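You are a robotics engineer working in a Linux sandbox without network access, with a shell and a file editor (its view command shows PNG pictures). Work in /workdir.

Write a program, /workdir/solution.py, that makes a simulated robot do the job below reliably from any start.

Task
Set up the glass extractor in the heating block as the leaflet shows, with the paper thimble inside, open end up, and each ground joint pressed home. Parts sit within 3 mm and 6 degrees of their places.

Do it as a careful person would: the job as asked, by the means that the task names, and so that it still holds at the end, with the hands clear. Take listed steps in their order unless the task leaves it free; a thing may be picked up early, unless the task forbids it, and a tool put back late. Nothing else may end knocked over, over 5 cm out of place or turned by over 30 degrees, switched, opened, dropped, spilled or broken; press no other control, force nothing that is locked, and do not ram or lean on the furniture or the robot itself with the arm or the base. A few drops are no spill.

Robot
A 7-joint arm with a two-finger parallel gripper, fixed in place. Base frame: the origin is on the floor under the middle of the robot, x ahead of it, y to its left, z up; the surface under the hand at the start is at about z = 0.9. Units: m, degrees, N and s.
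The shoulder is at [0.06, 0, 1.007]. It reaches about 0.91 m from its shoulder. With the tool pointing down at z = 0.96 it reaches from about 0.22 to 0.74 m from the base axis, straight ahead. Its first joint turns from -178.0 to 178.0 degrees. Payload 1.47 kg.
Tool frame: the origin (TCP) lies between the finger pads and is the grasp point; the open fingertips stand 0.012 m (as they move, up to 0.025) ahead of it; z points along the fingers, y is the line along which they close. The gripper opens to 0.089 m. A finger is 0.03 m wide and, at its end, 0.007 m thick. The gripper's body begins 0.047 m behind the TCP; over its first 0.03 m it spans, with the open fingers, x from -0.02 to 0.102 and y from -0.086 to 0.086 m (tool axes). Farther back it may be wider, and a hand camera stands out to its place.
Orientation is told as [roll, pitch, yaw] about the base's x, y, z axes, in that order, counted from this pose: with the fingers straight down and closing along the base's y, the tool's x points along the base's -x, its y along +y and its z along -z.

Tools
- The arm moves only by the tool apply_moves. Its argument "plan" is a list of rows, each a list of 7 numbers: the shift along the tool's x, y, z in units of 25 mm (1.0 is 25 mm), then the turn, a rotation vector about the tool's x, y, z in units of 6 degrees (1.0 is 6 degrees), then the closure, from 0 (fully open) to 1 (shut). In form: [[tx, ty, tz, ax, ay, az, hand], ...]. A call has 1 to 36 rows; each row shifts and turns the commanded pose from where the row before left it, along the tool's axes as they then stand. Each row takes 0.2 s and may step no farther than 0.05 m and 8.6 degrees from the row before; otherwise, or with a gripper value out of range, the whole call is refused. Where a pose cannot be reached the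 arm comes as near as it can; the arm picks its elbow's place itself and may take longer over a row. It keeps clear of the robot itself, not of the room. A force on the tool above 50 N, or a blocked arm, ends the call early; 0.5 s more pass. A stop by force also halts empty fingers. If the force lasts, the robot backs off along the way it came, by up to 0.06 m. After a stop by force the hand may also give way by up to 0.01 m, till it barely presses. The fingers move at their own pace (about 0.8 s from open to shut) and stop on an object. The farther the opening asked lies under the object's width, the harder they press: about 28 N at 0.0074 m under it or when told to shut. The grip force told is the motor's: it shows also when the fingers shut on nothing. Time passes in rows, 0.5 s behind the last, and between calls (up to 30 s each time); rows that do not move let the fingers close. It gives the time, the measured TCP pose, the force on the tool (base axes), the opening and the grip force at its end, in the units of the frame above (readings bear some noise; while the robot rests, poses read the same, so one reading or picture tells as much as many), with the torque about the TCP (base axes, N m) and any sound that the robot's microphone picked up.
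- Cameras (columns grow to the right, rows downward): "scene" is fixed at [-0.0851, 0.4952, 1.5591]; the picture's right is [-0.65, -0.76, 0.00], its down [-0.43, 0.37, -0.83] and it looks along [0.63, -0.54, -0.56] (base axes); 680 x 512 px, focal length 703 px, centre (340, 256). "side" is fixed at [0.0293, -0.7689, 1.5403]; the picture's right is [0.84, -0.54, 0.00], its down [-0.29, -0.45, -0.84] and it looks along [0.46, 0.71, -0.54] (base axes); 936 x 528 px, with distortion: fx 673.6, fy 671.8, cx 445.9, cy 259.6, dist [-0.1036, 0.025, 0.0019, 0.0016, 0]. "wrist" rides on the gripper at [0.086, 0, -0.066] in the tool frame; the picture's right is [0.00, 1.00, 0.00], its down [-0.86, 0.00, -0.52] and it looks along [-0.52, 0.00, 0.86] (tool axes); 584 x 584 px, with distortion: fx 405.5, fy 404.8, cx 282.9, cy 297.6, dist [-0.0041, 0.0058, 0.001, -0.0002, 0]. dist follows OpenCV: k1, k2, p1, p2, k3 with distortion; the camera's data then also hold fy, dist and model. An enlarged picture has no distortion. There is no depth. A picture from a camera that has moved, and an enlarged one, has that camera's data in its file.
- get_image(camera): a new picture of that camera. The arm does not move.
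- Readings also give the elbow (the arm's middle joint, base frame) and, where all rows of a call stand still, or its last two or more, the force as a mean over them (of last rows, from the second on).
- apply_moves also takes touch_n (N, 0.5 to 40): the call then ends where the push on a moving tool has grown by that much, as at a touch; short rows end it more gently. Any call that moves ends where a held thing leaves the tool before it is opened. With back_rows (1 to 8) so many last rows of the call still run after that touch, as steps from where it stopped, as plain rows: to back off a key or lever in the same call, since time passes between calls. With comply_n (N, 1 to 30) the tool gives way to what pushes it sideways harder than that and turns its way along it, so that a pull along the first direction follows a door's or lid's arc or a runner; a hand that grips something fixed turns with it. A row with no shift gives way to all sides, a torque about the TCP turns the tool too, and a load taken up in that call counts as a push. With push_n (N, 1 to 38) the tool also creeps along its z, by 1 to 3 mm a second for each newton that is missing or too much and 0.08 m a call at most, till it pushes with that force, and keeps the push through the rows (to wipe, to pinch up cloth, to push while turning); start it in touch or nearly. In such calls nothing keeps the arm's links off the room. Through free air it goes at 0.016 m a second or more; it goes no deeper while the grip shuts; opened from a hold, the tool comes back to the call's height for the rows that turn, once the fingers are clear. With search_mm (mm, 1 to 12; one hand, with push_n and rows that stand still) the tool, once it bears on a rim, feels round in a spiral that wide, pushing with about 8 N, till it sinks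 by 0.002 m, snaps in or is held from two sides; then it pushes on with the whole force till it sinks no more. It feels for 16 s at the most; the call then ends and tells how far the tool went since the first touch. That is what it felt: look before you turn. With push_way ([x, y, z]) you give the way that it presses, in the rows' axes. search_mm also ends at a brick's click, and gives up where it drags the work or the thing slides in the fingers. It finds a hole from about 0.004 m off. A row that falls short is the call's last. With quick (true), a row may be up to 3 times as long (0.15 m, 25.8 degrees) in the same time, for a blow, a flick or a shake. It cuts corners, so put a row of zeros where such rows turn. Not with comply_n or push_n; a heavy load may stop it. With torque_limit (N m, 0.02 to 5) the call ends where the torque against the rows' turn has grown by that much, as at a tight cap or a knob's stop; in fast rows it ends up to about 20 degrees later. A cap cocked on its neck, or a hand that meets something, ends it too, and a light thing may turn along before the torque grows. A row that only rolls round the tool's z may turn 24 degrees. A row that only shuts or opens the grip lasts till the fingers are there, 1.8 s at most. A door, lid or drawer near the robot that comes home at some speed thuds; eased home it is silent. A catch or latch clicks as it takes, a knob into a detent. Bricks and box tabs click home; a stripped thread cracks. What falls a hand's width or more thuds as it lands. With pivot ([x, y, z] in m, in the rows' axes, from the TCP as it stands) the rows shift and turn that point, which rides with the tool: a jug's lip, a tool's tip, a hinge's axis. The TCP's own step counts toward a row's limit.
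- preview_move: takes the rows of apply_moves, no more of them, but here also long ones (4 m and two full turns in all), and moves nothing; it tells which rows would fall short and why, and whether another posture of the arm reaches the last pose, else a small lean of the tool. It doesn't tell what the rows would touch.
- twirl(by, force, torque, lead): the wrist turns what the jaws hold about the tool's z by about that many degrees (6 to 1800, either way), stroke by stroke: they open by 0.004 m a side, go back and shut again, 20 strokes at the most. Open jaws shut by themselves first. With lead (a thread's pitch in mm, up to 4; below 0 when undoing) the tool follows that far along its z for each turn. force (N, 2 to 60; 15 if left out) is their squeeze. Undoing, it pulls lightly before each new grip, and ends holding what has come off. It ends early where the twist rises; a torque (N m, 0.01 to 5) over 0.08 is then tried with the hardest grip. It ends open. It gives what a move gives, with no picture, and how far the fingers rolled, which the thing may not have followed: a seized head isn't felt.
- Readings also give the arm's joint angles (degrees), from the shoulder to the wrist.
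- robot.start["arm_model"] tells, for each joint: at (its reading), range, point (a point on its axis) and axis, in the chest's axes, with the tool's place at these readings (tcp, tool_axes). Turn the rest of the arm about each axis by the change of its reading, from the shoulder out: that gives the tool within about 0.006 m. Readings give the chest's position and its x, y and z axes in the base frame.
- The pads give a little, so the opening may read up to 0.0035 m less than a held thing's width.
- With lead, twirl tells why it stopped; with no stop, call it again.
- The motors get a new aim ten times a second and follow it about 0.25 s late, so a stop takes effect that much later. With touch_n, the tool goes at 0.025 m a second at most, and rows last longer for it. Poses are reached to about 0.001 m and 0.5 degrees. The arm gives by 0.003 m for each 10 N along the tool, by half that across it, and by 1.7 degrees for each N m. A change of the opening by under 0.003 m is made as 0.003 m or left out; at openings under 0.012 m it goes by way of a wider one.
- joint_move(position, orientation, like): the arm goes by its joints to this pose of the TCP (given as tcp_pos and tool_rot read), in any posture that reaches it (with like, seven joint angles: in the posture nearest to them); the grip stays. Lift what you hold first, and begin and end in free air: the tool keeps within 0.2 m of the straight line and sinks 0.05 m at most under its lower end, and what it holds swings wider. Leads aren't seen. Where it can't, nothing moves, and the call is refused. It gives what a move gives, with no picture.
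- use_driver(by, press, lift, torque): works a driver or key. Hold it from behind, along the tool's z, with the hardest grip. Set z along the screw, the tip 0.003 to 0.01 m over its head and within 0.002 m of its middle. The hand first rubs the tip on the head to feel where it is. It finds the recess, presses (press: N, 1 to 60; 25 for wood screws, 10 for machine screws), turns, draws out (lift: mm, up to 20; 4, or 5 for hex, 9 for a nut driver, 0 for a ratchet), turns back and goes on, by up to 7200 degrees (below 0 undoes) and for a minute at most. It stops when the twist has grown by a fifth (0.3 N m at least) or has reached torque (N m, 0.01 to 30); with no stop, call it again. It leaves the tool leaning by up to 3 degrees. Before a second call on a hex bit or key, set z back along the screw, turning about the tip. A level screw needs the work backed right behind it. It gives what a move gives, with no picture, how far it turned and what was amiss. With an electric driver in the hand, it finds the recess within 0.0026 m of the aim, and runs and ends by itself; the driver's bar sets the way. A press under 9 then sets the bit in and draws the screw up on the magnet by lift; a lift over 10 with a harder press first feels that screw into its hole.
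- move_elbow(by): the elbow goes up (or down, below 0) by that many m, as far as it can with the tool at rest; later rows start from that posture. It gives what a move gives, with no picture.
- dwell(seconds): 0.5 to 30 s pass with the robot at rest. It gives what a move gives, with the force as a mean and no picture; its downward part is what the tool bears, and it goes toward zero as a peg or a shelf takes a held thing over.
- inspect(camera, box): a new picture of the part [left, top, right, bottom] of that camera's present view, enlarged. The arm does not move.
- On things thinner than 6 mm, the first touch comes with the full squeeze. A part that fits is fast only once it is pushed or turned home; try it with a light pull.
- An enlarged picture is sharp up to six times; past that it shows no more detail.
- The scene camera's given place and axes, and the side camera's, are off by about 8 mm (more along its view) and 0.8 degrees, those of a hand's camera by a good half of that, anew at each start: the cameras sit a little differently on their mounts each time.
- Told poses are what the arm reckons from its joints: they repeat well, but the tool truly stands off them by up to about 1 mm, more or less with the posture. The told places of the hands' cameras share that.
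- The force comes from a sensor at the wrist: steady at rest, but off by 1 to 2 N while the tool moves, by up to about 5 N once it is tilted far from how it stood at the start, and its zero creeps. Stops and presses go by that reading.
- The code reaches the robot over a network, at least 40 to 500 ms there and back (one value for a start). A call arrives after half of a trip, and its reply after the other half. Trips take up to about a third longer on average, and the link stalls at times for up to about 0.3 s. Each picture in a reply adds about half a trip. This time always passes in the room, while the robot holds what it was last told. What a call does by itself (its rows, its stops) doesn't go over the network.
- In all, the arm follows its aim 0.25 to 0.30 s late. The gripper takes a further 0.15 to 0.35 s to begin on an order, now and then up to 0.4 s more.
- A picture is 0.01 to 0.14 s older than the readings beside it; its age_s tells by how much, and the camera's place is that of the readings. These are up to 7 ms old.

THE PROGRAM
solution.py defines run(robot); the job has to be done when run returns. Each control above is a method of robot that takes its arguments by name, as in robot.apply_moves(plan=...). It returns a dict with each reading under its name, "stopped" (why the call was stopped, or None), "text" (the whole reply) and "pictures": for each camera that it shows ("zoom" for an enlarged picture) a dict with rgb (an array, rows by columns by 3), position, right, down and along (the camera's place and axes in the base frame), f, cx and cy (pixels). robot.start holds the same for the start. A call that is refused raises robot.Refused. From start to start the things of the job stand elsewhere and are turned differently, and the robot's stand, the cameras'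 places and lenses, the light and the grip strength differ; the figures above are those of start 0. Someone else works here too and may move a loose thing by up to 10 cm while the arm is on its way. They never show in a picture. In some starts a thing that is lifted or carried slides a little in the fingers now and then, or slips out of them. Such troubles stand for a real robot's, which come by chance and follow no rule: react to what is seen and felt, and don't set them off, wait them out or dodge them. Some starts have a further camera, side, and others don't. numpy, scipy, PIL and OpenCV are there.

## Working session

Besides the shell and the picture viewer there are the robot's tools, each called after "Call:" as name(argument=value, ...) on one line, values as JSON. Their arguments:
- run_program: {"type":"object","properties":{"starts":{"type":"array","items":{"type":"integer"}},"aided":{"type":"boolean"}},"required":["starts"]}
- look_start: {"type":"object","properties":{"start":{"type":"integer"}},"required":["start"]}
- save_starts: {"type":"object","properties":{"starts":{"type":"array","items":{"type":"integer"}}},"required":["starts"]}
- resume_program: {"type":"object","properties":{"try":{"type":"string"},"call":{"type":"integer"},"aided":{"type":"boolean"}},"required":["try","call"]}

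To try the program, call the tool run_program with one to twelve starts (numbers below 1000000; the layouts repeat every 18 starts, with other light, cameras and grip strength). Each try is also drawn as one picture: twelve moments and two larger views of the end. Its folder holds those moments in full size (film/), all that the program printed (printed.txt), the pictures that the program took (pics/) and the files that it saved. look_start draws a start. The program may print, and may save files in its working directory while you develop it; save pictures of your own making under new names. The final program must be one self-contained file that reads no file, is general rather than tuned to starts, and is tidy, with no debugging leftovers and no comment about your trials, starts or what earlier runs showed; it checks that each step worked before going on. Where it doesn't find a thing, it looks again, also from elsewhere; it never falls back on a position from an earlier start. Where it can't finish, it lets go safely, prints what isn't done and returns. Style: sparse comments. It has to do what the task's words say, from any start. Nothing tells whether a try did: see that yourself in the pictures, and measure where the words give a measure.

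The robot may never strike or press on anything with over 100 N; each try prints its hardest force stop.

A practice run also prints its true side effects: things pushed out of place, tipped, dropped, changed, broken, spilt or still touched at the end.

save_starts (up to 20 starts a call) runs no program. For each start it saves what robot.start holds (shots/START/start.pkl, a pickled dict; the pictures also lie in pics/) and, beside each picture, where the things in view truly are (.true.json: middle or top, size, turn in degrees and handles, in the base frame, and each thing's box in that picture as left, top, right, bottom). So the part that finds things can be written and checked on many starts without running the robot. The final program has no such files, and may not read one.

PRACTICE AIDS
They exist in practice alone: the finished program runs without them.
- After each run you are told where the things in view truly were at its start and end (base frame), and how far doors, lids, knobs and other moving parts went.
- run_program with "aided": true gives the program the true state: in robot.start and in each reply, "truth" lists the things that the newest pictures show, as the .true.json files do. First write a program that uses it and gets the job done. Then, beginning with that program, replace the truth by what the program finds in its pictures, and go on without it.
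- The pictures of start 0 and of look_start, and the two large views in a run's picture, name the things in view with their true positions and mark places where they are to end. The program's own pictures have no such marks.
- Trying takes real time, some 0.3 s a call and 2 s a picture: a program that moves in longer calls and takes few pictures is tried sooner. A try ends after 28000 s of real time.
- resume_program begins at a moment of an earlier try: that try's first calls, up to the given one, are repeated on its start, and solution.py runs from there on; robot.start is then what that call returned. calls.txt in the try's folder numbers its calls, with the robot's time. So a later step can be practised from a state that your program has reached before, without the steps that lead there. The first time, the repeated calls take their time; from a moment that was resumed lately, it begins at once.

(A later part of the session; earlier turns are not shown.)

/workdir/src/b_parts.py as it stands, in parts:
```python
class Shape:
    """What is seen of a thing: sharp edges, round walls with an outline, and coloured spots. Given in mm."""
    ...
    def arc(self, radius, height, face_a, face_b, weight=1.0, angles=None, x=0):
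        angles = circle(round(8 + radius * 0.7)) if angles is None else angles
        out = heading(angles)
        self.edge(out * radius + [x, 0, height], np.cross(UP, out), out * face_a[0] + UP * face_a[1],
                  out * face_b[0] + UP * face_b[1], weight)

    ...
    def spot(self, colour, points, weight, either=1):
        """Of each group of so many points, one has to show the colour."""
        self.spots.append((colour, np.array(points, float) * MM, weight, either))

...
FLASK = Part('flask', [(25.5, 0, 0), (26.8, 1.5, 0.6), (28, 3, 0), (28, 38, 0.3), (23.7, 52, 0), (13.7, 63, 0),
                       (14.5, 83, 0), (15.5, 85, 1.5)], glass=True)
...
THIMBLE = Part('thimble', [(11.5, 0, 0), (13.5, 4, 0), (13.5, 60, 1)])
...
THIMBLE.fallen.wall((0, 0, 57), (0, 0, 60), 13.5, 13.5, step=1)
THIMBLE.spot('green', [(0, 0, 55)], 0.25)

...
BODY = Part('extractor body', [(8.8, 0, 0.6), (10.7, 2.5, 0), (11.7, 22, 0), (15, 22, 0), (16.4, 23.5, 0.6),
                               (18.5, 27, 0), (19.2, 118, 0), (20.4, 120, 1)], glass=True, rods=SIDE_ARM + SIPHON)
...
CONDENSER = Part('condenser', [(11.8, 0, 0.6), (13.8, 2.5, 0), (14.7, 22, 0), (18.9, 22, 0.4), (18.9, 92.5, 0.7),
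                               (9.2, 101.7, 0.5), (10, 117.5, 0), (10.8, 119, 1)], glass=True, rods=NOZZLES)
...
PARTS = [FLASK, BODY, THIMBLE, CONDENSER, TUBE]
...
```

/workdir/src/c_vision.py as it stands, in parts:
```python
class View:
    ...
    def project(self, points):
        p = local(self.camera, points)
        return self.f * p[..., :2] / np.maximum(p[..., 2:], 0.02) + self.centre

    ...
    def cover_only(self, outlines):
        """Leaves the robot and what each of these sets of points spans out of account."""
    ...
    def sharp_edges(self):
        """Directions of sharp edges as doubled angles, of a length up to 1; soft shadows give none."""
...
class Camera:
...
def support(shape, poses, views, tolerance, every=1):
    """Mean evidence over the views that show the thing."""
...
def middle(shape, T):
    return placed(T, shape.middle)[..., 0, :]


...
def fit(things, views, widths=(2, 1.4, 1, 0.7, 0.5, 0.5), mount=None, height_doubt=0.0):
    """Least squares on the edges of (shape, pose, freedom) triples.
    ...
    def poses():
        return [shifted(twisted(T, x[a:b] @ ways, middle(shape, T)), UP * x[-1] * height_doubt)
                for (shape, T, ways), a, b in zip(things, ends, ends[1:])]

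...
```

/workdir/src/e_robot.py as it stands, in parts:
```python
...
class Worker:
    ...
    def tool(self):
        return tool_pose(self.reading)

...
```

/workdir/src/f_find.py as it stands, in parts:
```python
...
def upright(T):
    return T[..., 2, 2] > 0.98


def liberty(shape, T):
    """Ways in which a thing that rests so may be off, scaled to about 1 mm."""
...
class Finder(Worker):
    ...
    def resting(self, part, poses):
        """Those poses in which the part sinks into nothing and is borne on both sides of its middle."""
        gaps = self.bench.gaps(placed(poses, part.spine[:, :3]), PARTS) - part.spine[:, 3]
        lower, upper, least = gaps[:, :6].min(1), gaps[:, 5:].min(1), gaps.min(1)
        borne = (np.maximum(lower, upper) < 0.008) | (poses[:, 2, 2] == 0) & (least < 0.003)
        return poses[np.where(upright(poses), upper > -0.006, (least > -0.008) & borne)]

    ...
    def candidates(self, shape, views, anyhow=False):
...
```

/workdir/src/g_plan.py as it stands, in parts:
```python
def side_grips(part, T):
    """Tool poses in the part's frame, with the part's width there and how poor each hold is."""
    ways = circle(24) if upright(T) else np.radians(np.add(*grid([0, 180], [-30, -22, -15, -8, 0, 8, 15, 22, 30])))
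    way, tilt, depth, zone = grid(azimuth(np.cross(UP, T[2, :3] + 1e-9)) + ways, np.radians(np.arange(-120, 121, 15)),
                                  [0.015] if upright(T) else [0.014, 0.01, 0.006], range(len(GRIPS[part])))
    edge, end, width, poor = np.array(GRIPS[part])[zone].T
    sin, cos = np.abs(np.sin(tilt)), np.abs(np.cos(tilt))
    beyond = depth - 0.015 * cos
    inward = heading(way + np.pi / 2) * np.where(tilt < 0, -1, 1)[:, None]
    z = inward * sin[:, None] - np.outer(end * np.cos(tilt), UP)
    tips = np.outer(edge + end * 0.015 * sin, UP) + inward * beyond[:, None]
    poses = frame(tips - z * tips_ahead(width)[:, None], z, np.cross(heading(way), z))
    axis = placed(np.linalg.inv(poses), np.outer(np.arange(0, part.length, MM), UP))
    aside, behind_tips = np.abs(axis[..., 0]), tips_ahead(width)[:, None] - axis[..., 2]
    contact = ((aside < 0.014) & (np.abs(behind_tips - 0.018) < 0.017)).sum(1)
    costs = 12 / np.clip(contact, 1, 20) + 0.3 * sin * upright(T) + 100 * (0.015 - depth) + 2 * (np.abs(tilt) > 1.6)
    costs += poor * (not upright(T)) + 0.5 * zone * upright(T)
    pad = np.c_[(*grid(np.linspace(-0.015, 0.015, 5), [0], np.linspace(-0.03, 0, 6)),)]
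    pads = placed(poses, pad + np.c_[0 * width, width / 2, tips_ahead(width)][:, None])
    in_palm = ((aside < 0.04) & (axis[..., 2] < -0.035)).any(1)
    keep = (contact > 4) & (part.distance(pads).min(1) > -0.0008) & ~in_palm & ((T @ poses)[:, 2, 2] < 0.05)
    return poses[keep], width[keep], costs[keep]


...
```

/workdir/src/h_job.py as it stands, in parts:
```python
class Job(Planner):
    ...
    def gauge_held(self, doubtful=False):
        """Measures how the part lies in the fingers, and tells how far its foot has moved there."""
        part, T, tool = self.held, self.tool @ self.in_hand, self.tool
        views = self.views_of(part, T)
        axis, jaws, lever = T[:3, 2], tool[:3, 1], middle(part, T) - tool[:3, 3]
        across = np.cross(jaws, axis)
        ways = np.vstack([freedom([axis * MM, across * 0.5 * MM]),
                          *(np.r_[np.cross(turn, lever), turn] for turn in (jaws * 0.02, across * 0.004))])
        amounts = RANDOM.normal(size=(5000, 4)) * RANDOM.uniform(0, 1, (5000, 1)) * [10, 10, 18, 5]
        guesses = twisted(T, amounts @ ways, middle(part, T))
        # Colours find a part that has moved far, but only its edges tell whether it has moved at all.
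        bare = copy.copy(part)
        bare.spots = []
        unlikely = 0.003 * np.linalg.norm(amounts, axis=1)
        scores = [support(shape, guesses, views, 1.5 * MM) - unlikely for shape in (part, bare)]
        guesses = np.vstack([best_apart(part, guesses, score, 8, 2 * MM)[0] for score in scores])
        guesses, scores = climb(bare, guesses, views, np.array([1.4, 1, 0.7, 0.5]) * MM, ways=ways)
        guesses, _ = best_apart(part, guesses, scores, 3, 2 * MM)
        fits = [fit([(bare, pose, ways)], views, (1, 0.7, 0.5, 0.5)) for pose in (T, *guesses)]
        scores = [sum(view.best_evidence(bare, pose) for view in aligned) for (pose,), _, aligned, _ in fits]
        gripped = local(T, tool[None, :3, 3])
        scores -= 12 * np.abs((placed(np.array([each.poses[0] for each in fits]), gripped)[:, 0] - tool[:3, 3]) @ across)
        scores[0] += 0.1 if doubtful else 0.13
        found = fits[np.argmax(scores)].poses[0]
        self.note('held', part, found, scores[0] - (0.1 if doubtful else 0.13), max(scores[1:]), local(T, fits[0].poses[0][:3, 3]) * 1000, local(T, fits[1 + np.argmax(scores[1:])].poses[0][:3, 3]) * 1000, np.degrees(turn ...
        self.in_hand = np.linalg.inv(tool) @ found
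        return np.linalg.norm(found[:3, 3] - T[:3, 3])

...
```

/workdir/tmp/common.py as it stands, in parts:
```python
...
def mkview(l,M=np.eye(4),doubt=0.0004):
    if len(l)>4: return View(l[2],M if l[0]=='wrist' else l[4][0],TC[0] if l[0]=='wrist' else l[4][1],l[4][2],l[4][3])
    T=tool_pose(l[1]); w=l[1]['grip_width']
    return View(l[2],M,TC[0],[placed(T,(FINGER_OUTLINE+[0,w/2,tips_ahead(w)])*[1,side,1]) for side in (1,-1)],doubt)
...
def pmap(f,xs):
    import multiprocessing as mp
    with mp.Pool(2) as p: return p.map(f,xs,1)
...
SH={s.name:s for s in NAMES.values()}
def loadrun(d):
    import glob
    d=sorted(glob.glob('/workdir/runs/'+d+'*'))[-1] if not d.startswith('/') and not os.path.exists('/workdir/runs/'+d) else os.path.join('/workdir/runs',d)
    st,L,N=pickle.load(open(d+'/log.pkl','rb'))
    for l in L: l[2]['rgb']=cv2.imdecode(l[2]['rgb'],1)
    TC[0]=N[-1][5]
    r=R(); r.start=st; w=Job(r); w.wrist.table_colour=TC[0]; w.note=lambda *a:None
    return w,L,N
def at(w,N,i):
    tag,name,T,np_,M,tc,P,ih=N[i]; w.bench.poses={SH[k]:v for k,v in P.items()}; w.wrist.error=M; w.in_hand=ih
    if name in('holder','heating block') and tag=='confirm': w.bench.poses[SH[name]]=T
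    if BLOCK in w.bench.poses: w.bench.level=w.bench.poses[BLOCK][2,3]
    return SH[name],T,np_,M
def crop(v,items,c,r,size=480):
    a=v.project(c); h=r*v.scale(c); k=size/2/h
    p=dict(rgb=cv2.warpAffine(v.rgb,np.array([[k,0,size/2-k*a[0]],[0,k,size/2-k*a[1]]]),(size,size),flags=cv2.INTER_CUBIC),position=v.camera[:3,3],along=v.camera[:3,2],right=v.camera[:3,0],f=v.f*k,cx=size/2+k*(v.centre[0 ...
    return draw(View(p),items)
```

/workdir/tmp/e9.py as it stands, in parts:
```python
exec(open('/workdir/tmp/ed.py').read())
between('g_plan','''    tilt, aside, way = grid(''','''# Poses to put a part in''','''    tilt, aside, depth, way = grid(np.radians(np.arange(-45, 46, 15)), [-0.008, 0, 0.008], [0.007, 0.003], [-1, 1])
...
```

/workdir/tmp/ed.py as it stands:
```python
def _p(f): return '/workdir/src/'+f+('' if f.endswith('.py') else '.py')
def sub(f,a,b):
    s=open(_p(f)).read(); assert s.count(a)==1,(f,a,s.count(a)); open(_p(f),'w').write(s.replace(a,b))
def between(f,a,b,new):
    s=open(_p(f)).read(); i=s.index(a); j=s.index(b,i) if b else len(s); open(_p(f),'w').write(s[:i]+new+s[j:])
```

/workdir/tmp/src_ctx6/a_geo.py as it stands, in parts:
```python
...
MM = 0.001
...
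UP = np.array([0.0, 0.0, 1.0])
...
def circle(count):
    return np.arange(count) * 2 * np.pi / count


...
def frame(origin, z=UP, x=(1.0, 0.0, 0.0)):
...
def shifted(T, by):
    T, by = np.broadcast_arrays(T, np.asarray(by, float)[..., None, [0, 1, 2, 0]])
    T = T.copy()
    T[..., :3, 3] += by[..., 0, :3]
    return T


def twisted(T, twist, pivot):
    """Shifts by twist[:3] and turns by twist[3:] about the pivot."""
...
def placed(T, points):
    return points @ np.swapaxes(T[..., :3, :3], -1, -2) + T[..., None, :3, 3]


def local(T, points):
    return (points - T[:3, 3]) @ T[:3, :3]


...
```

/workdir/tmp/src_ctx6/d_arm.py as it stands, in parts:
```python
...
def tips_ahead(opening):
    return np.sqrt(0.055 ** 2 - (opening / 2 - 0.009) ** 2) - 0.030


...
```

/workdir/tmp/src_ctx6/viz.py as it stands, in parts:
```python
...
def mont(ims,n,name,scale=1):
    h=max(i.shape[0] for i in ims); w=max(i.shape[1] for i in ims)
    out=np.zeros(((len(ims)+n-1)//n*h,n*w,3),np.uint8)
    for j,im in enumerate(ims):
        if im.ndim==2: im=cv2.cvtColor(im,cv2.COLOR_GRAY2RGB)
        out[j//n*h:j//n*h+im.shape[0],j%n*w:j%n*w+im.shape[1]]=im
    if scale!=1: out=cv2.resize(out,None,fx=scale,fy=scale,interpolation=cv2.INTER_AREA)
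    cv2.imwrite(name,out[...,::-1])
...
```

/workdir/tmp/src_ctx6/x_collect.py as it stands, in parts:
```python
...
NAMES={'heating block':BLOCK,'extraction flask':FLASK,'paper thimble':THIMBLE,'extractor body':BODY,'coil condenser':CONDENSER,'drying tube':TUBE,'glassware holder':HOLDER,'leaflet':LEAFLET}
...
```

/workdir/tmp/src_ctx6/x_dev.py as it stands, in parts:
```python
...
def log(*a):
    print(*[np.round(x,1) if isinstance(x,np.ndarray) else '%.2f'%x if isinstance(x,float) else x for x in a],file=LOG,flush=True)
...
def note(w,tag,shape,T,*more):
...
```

View /workdir/tmp/a.png

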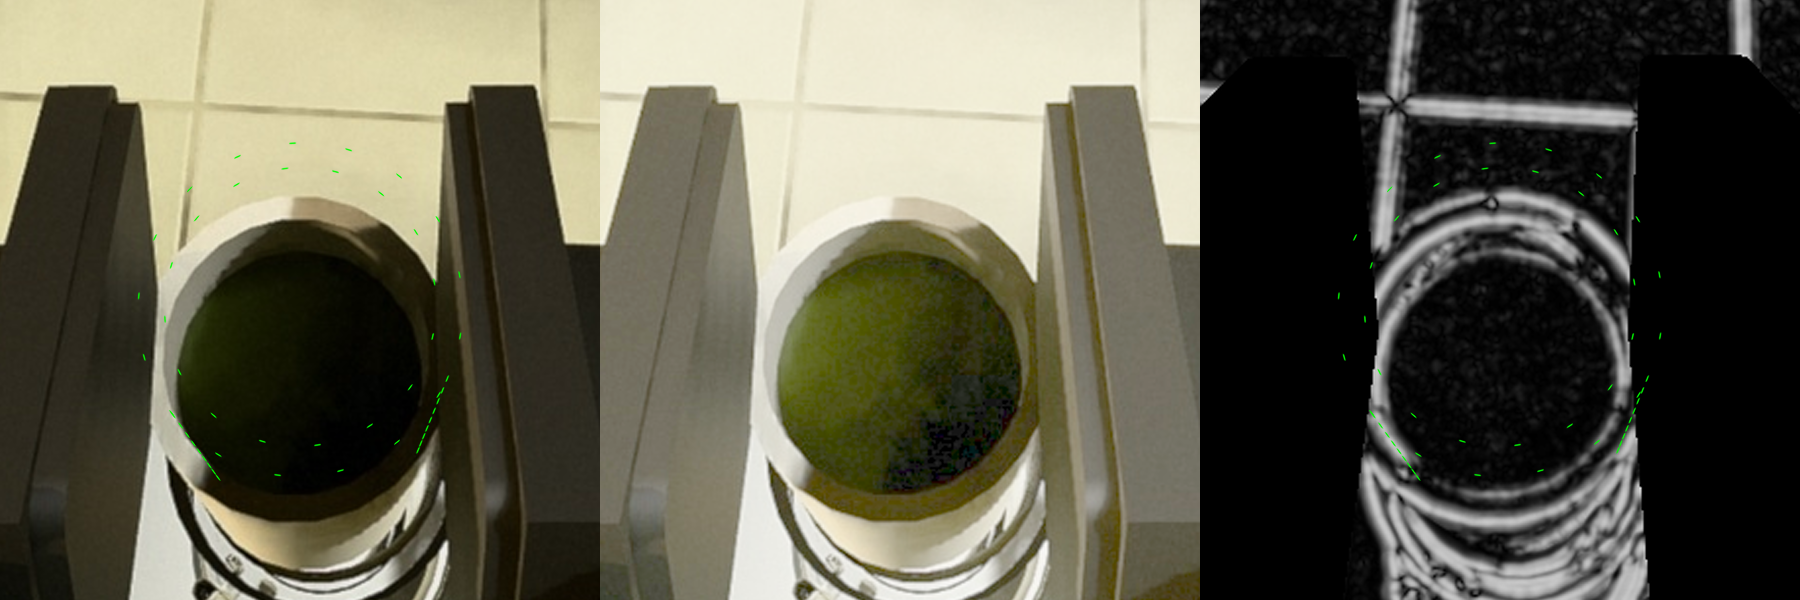

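```bash
cd /workdir; cat > tmp/t82.py <<'EOF'
exec(open('tmp/common.py').read())
import glob
hs=np.arange(48,59.1,0.5)
def one(run):
    w,L,N=loadrun(os.path.dirname(run)); out=[]
    for i,x in enumerate(N):
        if x[0]=='confirm' and x[1]=='thimble' and upright(x[2]) and x[2][2,3]<0.95:
            s,T,n,M=at(w,N,i); V=[mkview(l,M) for l in L[n-2:n]]
            f=fit([(s,T,liberty(s,T))],V,(1,.7,.5)); row=[]
            for h in hs:
                S=Shape('x',30); S.skin=s.skin; S.arc(11.3,h,(-1,0),(-1,0),angles=circle(40)); row.append(support(S,f.poses[0][None],f.views,0.3*MM)[0])
            out.append(row)
    return out
A=np.array(sum(pmap(one,sorted(glob.glob('/workdir/runs/02[68]*/log.pkl'))),[])); print(len(A)); print(np.c_[hs,A.mean(0)].T)
EOF
python3 tmp/t82.py
```

```text
32
[[48.   48.5  49.   49.5  50.   50.5  51.   51.5  52.   52.5  53.   53.5  54.   54.5  55.   55.5  56.   56.5  57.   57.5  58.   58.5  59.  ]
 [ 0.13  0.17  0.19  0.19  0.17  0.12  0.06  0.02  0.01  0.    0.    0.01  0.02  0.02  0.03  0.04  0.04  0.05  0.06  0.08  0.13  0.21  0.27]]
```

```bash
cd /workdir; cat > tmp/t83.py <<'EOF'
# gauge_held replay; argv: parts, wrist-only flag
exec(open('tmp/common.py').read())
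import glob
WANT=[SH[k] for k in SH if k.split()[-1] in sys.argv[1].split(',')]
def cen(s,T): return placed(T,np.array([{BODY:[0.004,0,0.06],CONDENSER:[0,0.0125,0.0595]}.get(s,s.middle[0])]))[0]
def one(run):
    w,L,N=loadrun(os.path.dirname(run)); out=[]; rng=np.random.default_rng(1)
    for i,x in enumerate(N):
        if x[0]!='held' or SH[x[1]] not in WANT: continue
        s,T,n,M=at(w,N,i); k=1
        while L[n-k][0]!='wrist': k+=1
        w.reading=L[n-1][1]; tool=w.tool; w.held_width=w.reading['grip_width']
        t=L[n-1][3][[k for k,v in NAMES.items() if v is s][0]]
        if np.linalg.norm(cen(s,T)-t['centre'])>0.0025:
            if s.rods or t['tilt']>2: continue
            T=frame(t['centre']-s.middle[0],UP,T[:3,0]); T=shifted(T,-tool[:3,1]*local(tool,T[:3,3])[1])
        V=[mkview(l,M) for l in L[n-k:n]]; jaws=tool[:3,1]
        for only in (0,1):
          for kind in ('none','slide','slide','pivot','big')[:5 if s.rods else 4]:
            if kind!='none' and not upright(T): continue
            P=T if kind=='none' else shifted(T,UP*rng.uniform(4,9)*MM) if kind=='slide' else twisted(T,np.r_[0,0,0,jaws*np.radians(rng.uniform(*((5,14) if kind=='pivot' else (15,30))))*rng.choice([-1,1])],tool[:3,3])
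            w.views_of=lambda *a:V[:1] if only else V; w.held=s; w.in_hand=np.linalg.inv(tool)@P
            w.gauge_held(); F=tool@w.in_hand; e=F[:3,3]-T[:3,3]; e0=P[:3,3]-T[:3,3]
            out.append((s.name+('' if upright(T) else ' lie'),only,kind,np.linalg.norm(np.cross(e,T[:3,2]))*1000,abs(e@T[:3,2])*1000,os.path.basename(os.path.dirname(run)),i))
    return out
A=sum(pmap(one,[r for r in sorted(glob.glob('/workdir/runs/0[23]*/log.pkl')) if r.split('/')[3][:3] in os.environ.get('RUNS','025 026 028 030 031')]),[])
for key in sorted({a[:3] for a in A}):
    B=np.array([a[3:5] for a in A if a[:3]==key])
    print(key,len(B),'side>3: %d >6: %d'%((B[:,0]>3).sum(),(B[:,0]>6).sum()),'along>3: %d >10: %d'%((B[:,1]>3).sum(),(B[:,1]>10).sum()))
print([(a[1],a[2],round(a[3]),round(a[4])) for a in A if a[5:]==('031_start12',89)])
pickle.dump(A,open('tmp/t83.pkl','wb'))
EOF
time python3 tmp/t83.py thimble
```

```text
('thimble', 0, 'none') 34 side>3: 0 >6: 0 along>3: 0 >10: 0
('thimble', 0, 'pivot') 34 side>3: 7 >6: 2 along>3: 0 >10: 0
('thimble', 0, 'slide') 68 side>3: 5 >6: 0 along>3: 5 >10: 0
('thimble', 1, 'none') 34 side>3: 0 >6: 0 along>3: 0 >10: 0
('thimble', 1, 'pivot') 34 side>3: 7 >6: 7 along>3: 6 >10: 2
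('thimble', 1, 'slide') 68 side>3: 3 >6: 1 along>3: 15 >10: 0
('thimble lie', 0, 'none') 4 side>3: 0 >6: 0 along>3: 0 >10: 0
('thimble lie', 1, 'none') 4 side>3: 0 >6: 0 along>3: 0 >10: 0
[(0, 'none', 1, 0), (0, 'slide', 1, 6), (0, 'slide', 0, 9), (0, 'pivot', 7, 1), (1, 'none', 1, 0), (1, 'slide', 1, 5), (1, 'slide', 1, 6), (1, 'pivot', 11, 8)]
real	1m7.829s
user	2m5.291s
sys	0m6.727s
```

```bash
cd /workdir; cat > tmp/e10.py <<'EOF'
exec(open('/workdir/tmp/ed.py').read())
sub('b_parts','''THIMBLE.spot('green',''','''THIMBLE.arc(11.3, 49.3, (-1, 0), (-1, 0), 0.5)
THIMBLE.spot('green',''')
sub('g_plan','''def side_grips(part, T):''','''def contact(part, in_hand, width):
    """How much (mm) of the part's axis lies between the pads, for each of its poses in the tool frame."""
    axis = placed(in_hand, np.outer(np.arange(0, part.length, MM), UP))
    behind_tips = tips_ahead(np.reshape(width, (-1, 1))) - axis[..., 2]
    return ((np.abs(axis[..., 0]) < 0.014) & (np.abs(behind_tips - 0.018) < 0.017)).sum(1)


def side_grips(part, T):''')
between('g_plan','''    axis = placed(np.linalg.inv(poses)''','''    costs += poor''','''    hold = contact(part, np.linalg.inv(poses), width)
    costs = 12 / np.clip(hold, 1, 20) + 0.3 * sin * upright(T) + 100 * (0.015 - depth) + 2 * (np.abs(tilt) > 1.6)
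''')
sub('g_plan','''    in_palm = ((aside < 0.04) & (axis[..., 2] < -0.035)).any(1)
    keep = (contact > 4)''','''    axis = placed(np.linalg.inv(poses), np.outer(np.linspace(0, part.length, 40), UP))
    in_palm = ((np.abs(axis[..., 0]) < 0.04) & (axis[..., 2] < -0.035)).any(1)
    keep = (hold > 4)''')
sub('h_job','''        guesses = twisted(T, amounts @ ways, middle(part, T))
''','''        guesses = twisted(T, amounts @ ways, middle(part, T))
        possible = contact(part, np.linalg.inv(tool) @ guesses, self.held_width) > 0
        amounts, guesses = amounts[possible], guesses[possible]
''')
between('h_job','''        gripped = local(T''','''        self.note('held\'''','''        poses, gripped = np.array([each.poses[0] for each in fits]), local(T, tool[None, :3, 3])
        scores -= 12 * np.abs((placed(poses, gripped)[:, 0] - tool[:3, 3]) @ across)
        scores -= PIV * np.linalg.norm(np.cross(poses[:, :3, 2], axis), axis=1) * (not part.rods)
        scores[0] += 0.1 if doubtful else 0.13
        found = poses[np.argmax(scores)]
''')
EOF
python3 tmp/e10.py; sed -i 's/^import glob$/import glob; PIV=float(os.environ.get("PIV",0))/' tmp/t83.py; for p in 0 0.4; do PIV=$p python3 tmp/t83.py thimble; done
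```

```text
('thimble', 0, 'none') 34 side>3: 0 >6: 0 along>3: 0 >10: 0
('thimble', 0, 'pivot') 34 side>3: 7 >6: 2 along>3: 0 >10: 0
('thimble', 0, 'slide') 68 side>3: 4 >6: 0 along>3: 6 >10: 0
('thimble', 1, 'none') 34 side>3: 0 >6: 0 along>3: 0 >10: 0
('thimble', 1, 'pivot') 34 side>3: 9 >6: 4 along>3: 4 >10: 0
('thimble', 1, 'slide') 68 side>3: 2 >6: 0 along>3: 16 >10: 0
('thimble lie', 0, 'none') 4 side>3: 0 >6: 0 along>3: 0 >10: 0
('thimble lie', 1, 'none') 4 side>3: 0 >6: 0 along>3: 0 >10: 0
[(0, 'none', 1, 0), (0, 'slide', 1, 6), (0, 'slide', 0, 9), (0, 'pivot', 7, 1), (1, 'none', 1, 0), (1, 'slide', 1, 5), (1, 'slide', 1, 6), (1, 'pivot', 16, 4)]
('thimble', 0, 'none') 34 side>3: 0 >6: 0 along>3: 0 >10: 0
('thimble', 0, 'pivot') 34 side>3: 13 >6: 5 along>3: 0 >10: 0
('thimble', 0, 'slide') 68 side>3: 4 >6: 0 along>3: 5 >10: 0
('thimble', 1, 'none') 34 side>3: 0 >6: 0 along>3: 0 >10: 0
('thimble', 1, 'pivot') 34 side>3: 31 >6: 30 along>3: 6 >10: 0
('thimble', 1, 'slide') 68 side>3: 2 >6: 0 along>3: 19 >10: 0
('thimble lie', 0, 'none') 4 side>3: 0 >6: 0 along>3: 0 >10: 0
('thimble lie', 1, 'none') 4 side>3: 0 >6: 0 along>3: 0 >10: 0
[(0, 'none', 1, 0), (0, 'slide', 1, 6), (0, 'slide', 0, 9), (0, 'pivot', 7, 1), (1, 'none', 1, 0), (1, 'slide', 1, 5), (1, 'slide', 1, 6), (1, 'pivot', 16, 4)]
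```

```bash
cd /workdir; cat > tmp/e11.py <<'EOF'
exec(open('/workdir/tmp/ed.py').read())
sub('h_job','''        scores -= PIV * np.linalg.norm(np.cross(poses[:, :3, 2], axis), axis=1) * (not part.rods)
''','''        scores -= contact(part, np.linalg.inv(tool) @ poses, self.held_width) == 0
''')
EOF
python3 tmp/e11.py; cat > tmp/t84.py <<'EOF'
exec(open('tmp/common.py').read())
w,L,N=loadrun('031_start2'); i0=[i for i,x in enumerate(N) if x[0]=='align'][0]; _,_,_,M=at(w,N,i0)
B=[mkview(l,M) for l in L[:16]]
for v in B: v.cover_only([placed(w.bench.poses[p],p.skin) for p in PARTS])
w.backdrop=B; T=N[83][2]; s=FLASK; c=middle(s,T); ims=[]
for i,k in((26,16),(27,20),(32,16),(82,16)):
    _,_,n,M=at(w,N,i); V=[mkview(l,M) for l in L[n-k:n]]; P,S=w.candidates(s,V,True)
    print(i,S,np.linalg.norm(middle(s,P)-c,axis=1)*1000,'true',[support(s.fallen,T[None],V,t*MM,e)[0].round(2) for t,e in((3,3),(2,1),(1,1))],{k.name:middle(k,p)[:2].round(3).tolist() for k,p in w.bench.poses.items() if k in PARTS},c,len(w.resting(s,T[None])))
    for v in sorted(V,key=lambda v:np.linalg.norm(v.project(c)-v.size/2))[:2]:
        ims.append(crop(v,[(s,T)],c,0.08,360))
        u=copy.copy(v); u.rgb=np.uint8(np.dstack([np.abs(v.sharp_edges()).max(2)*200]*3)); ims.append(crop(u,[],c,0.08,360))
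mont(ims,4,'tmp/a.png',0.8)
EOF
python3 tmp/t84.py
```

```text
26 [0.04 0.04 0.04 0.04] [230.06 229.88 674.8  677.57] true [np.float64(0.14), np.float64(0.21), np.float64(0.27)] {'extractor body': [0.677, -0.066], 'thimble': [0.609, 0.048], 'condenser': [0.68, -0.257], 'drying tube': [0.596, -0.239]} [0.55 0.08 0.93] 1
27 [0.24 0.18 0.18 0.16] [690.87 432.97 757.58 360.79] true [np.float64(0.13), np.float64(0.19), np.float64(0.23)] {'extractor body': [0.677, -0.066], 'thimble': [0.609, 0.048], 'condenser': [0.68, -0.257], 'drying tube': [0.596, -0.239]} [0.55 0.08 0.93] 1
32 [0.17 0.16 0.13 0.11] [597.16 325.48 322.18 742.74] true [np.float64(0.12), np.float64(0.18), np.float64(0.21)] {'extractor body': [0.677, -0.066], 'thimble': [0.609, 0.048], 'condenser': [0.68, -0.257], 'drying tube': [0.596, -0.239]} [0.55 0.08 0.93] 1
82 [0.27 0.16 0.15 0.13] [  1.74 327.52 299.99 257.12] true [np.float64(0.14), np.float64(0.2), np.float64(0.27)] {'extractor body': [0.678, -0.066], 'thimble': [0.609, 0.048], 'condenser': [0.68, -0.258], 'drying tube': [0.596, -0.239]} [0.55 0.08 0.93] 1
```

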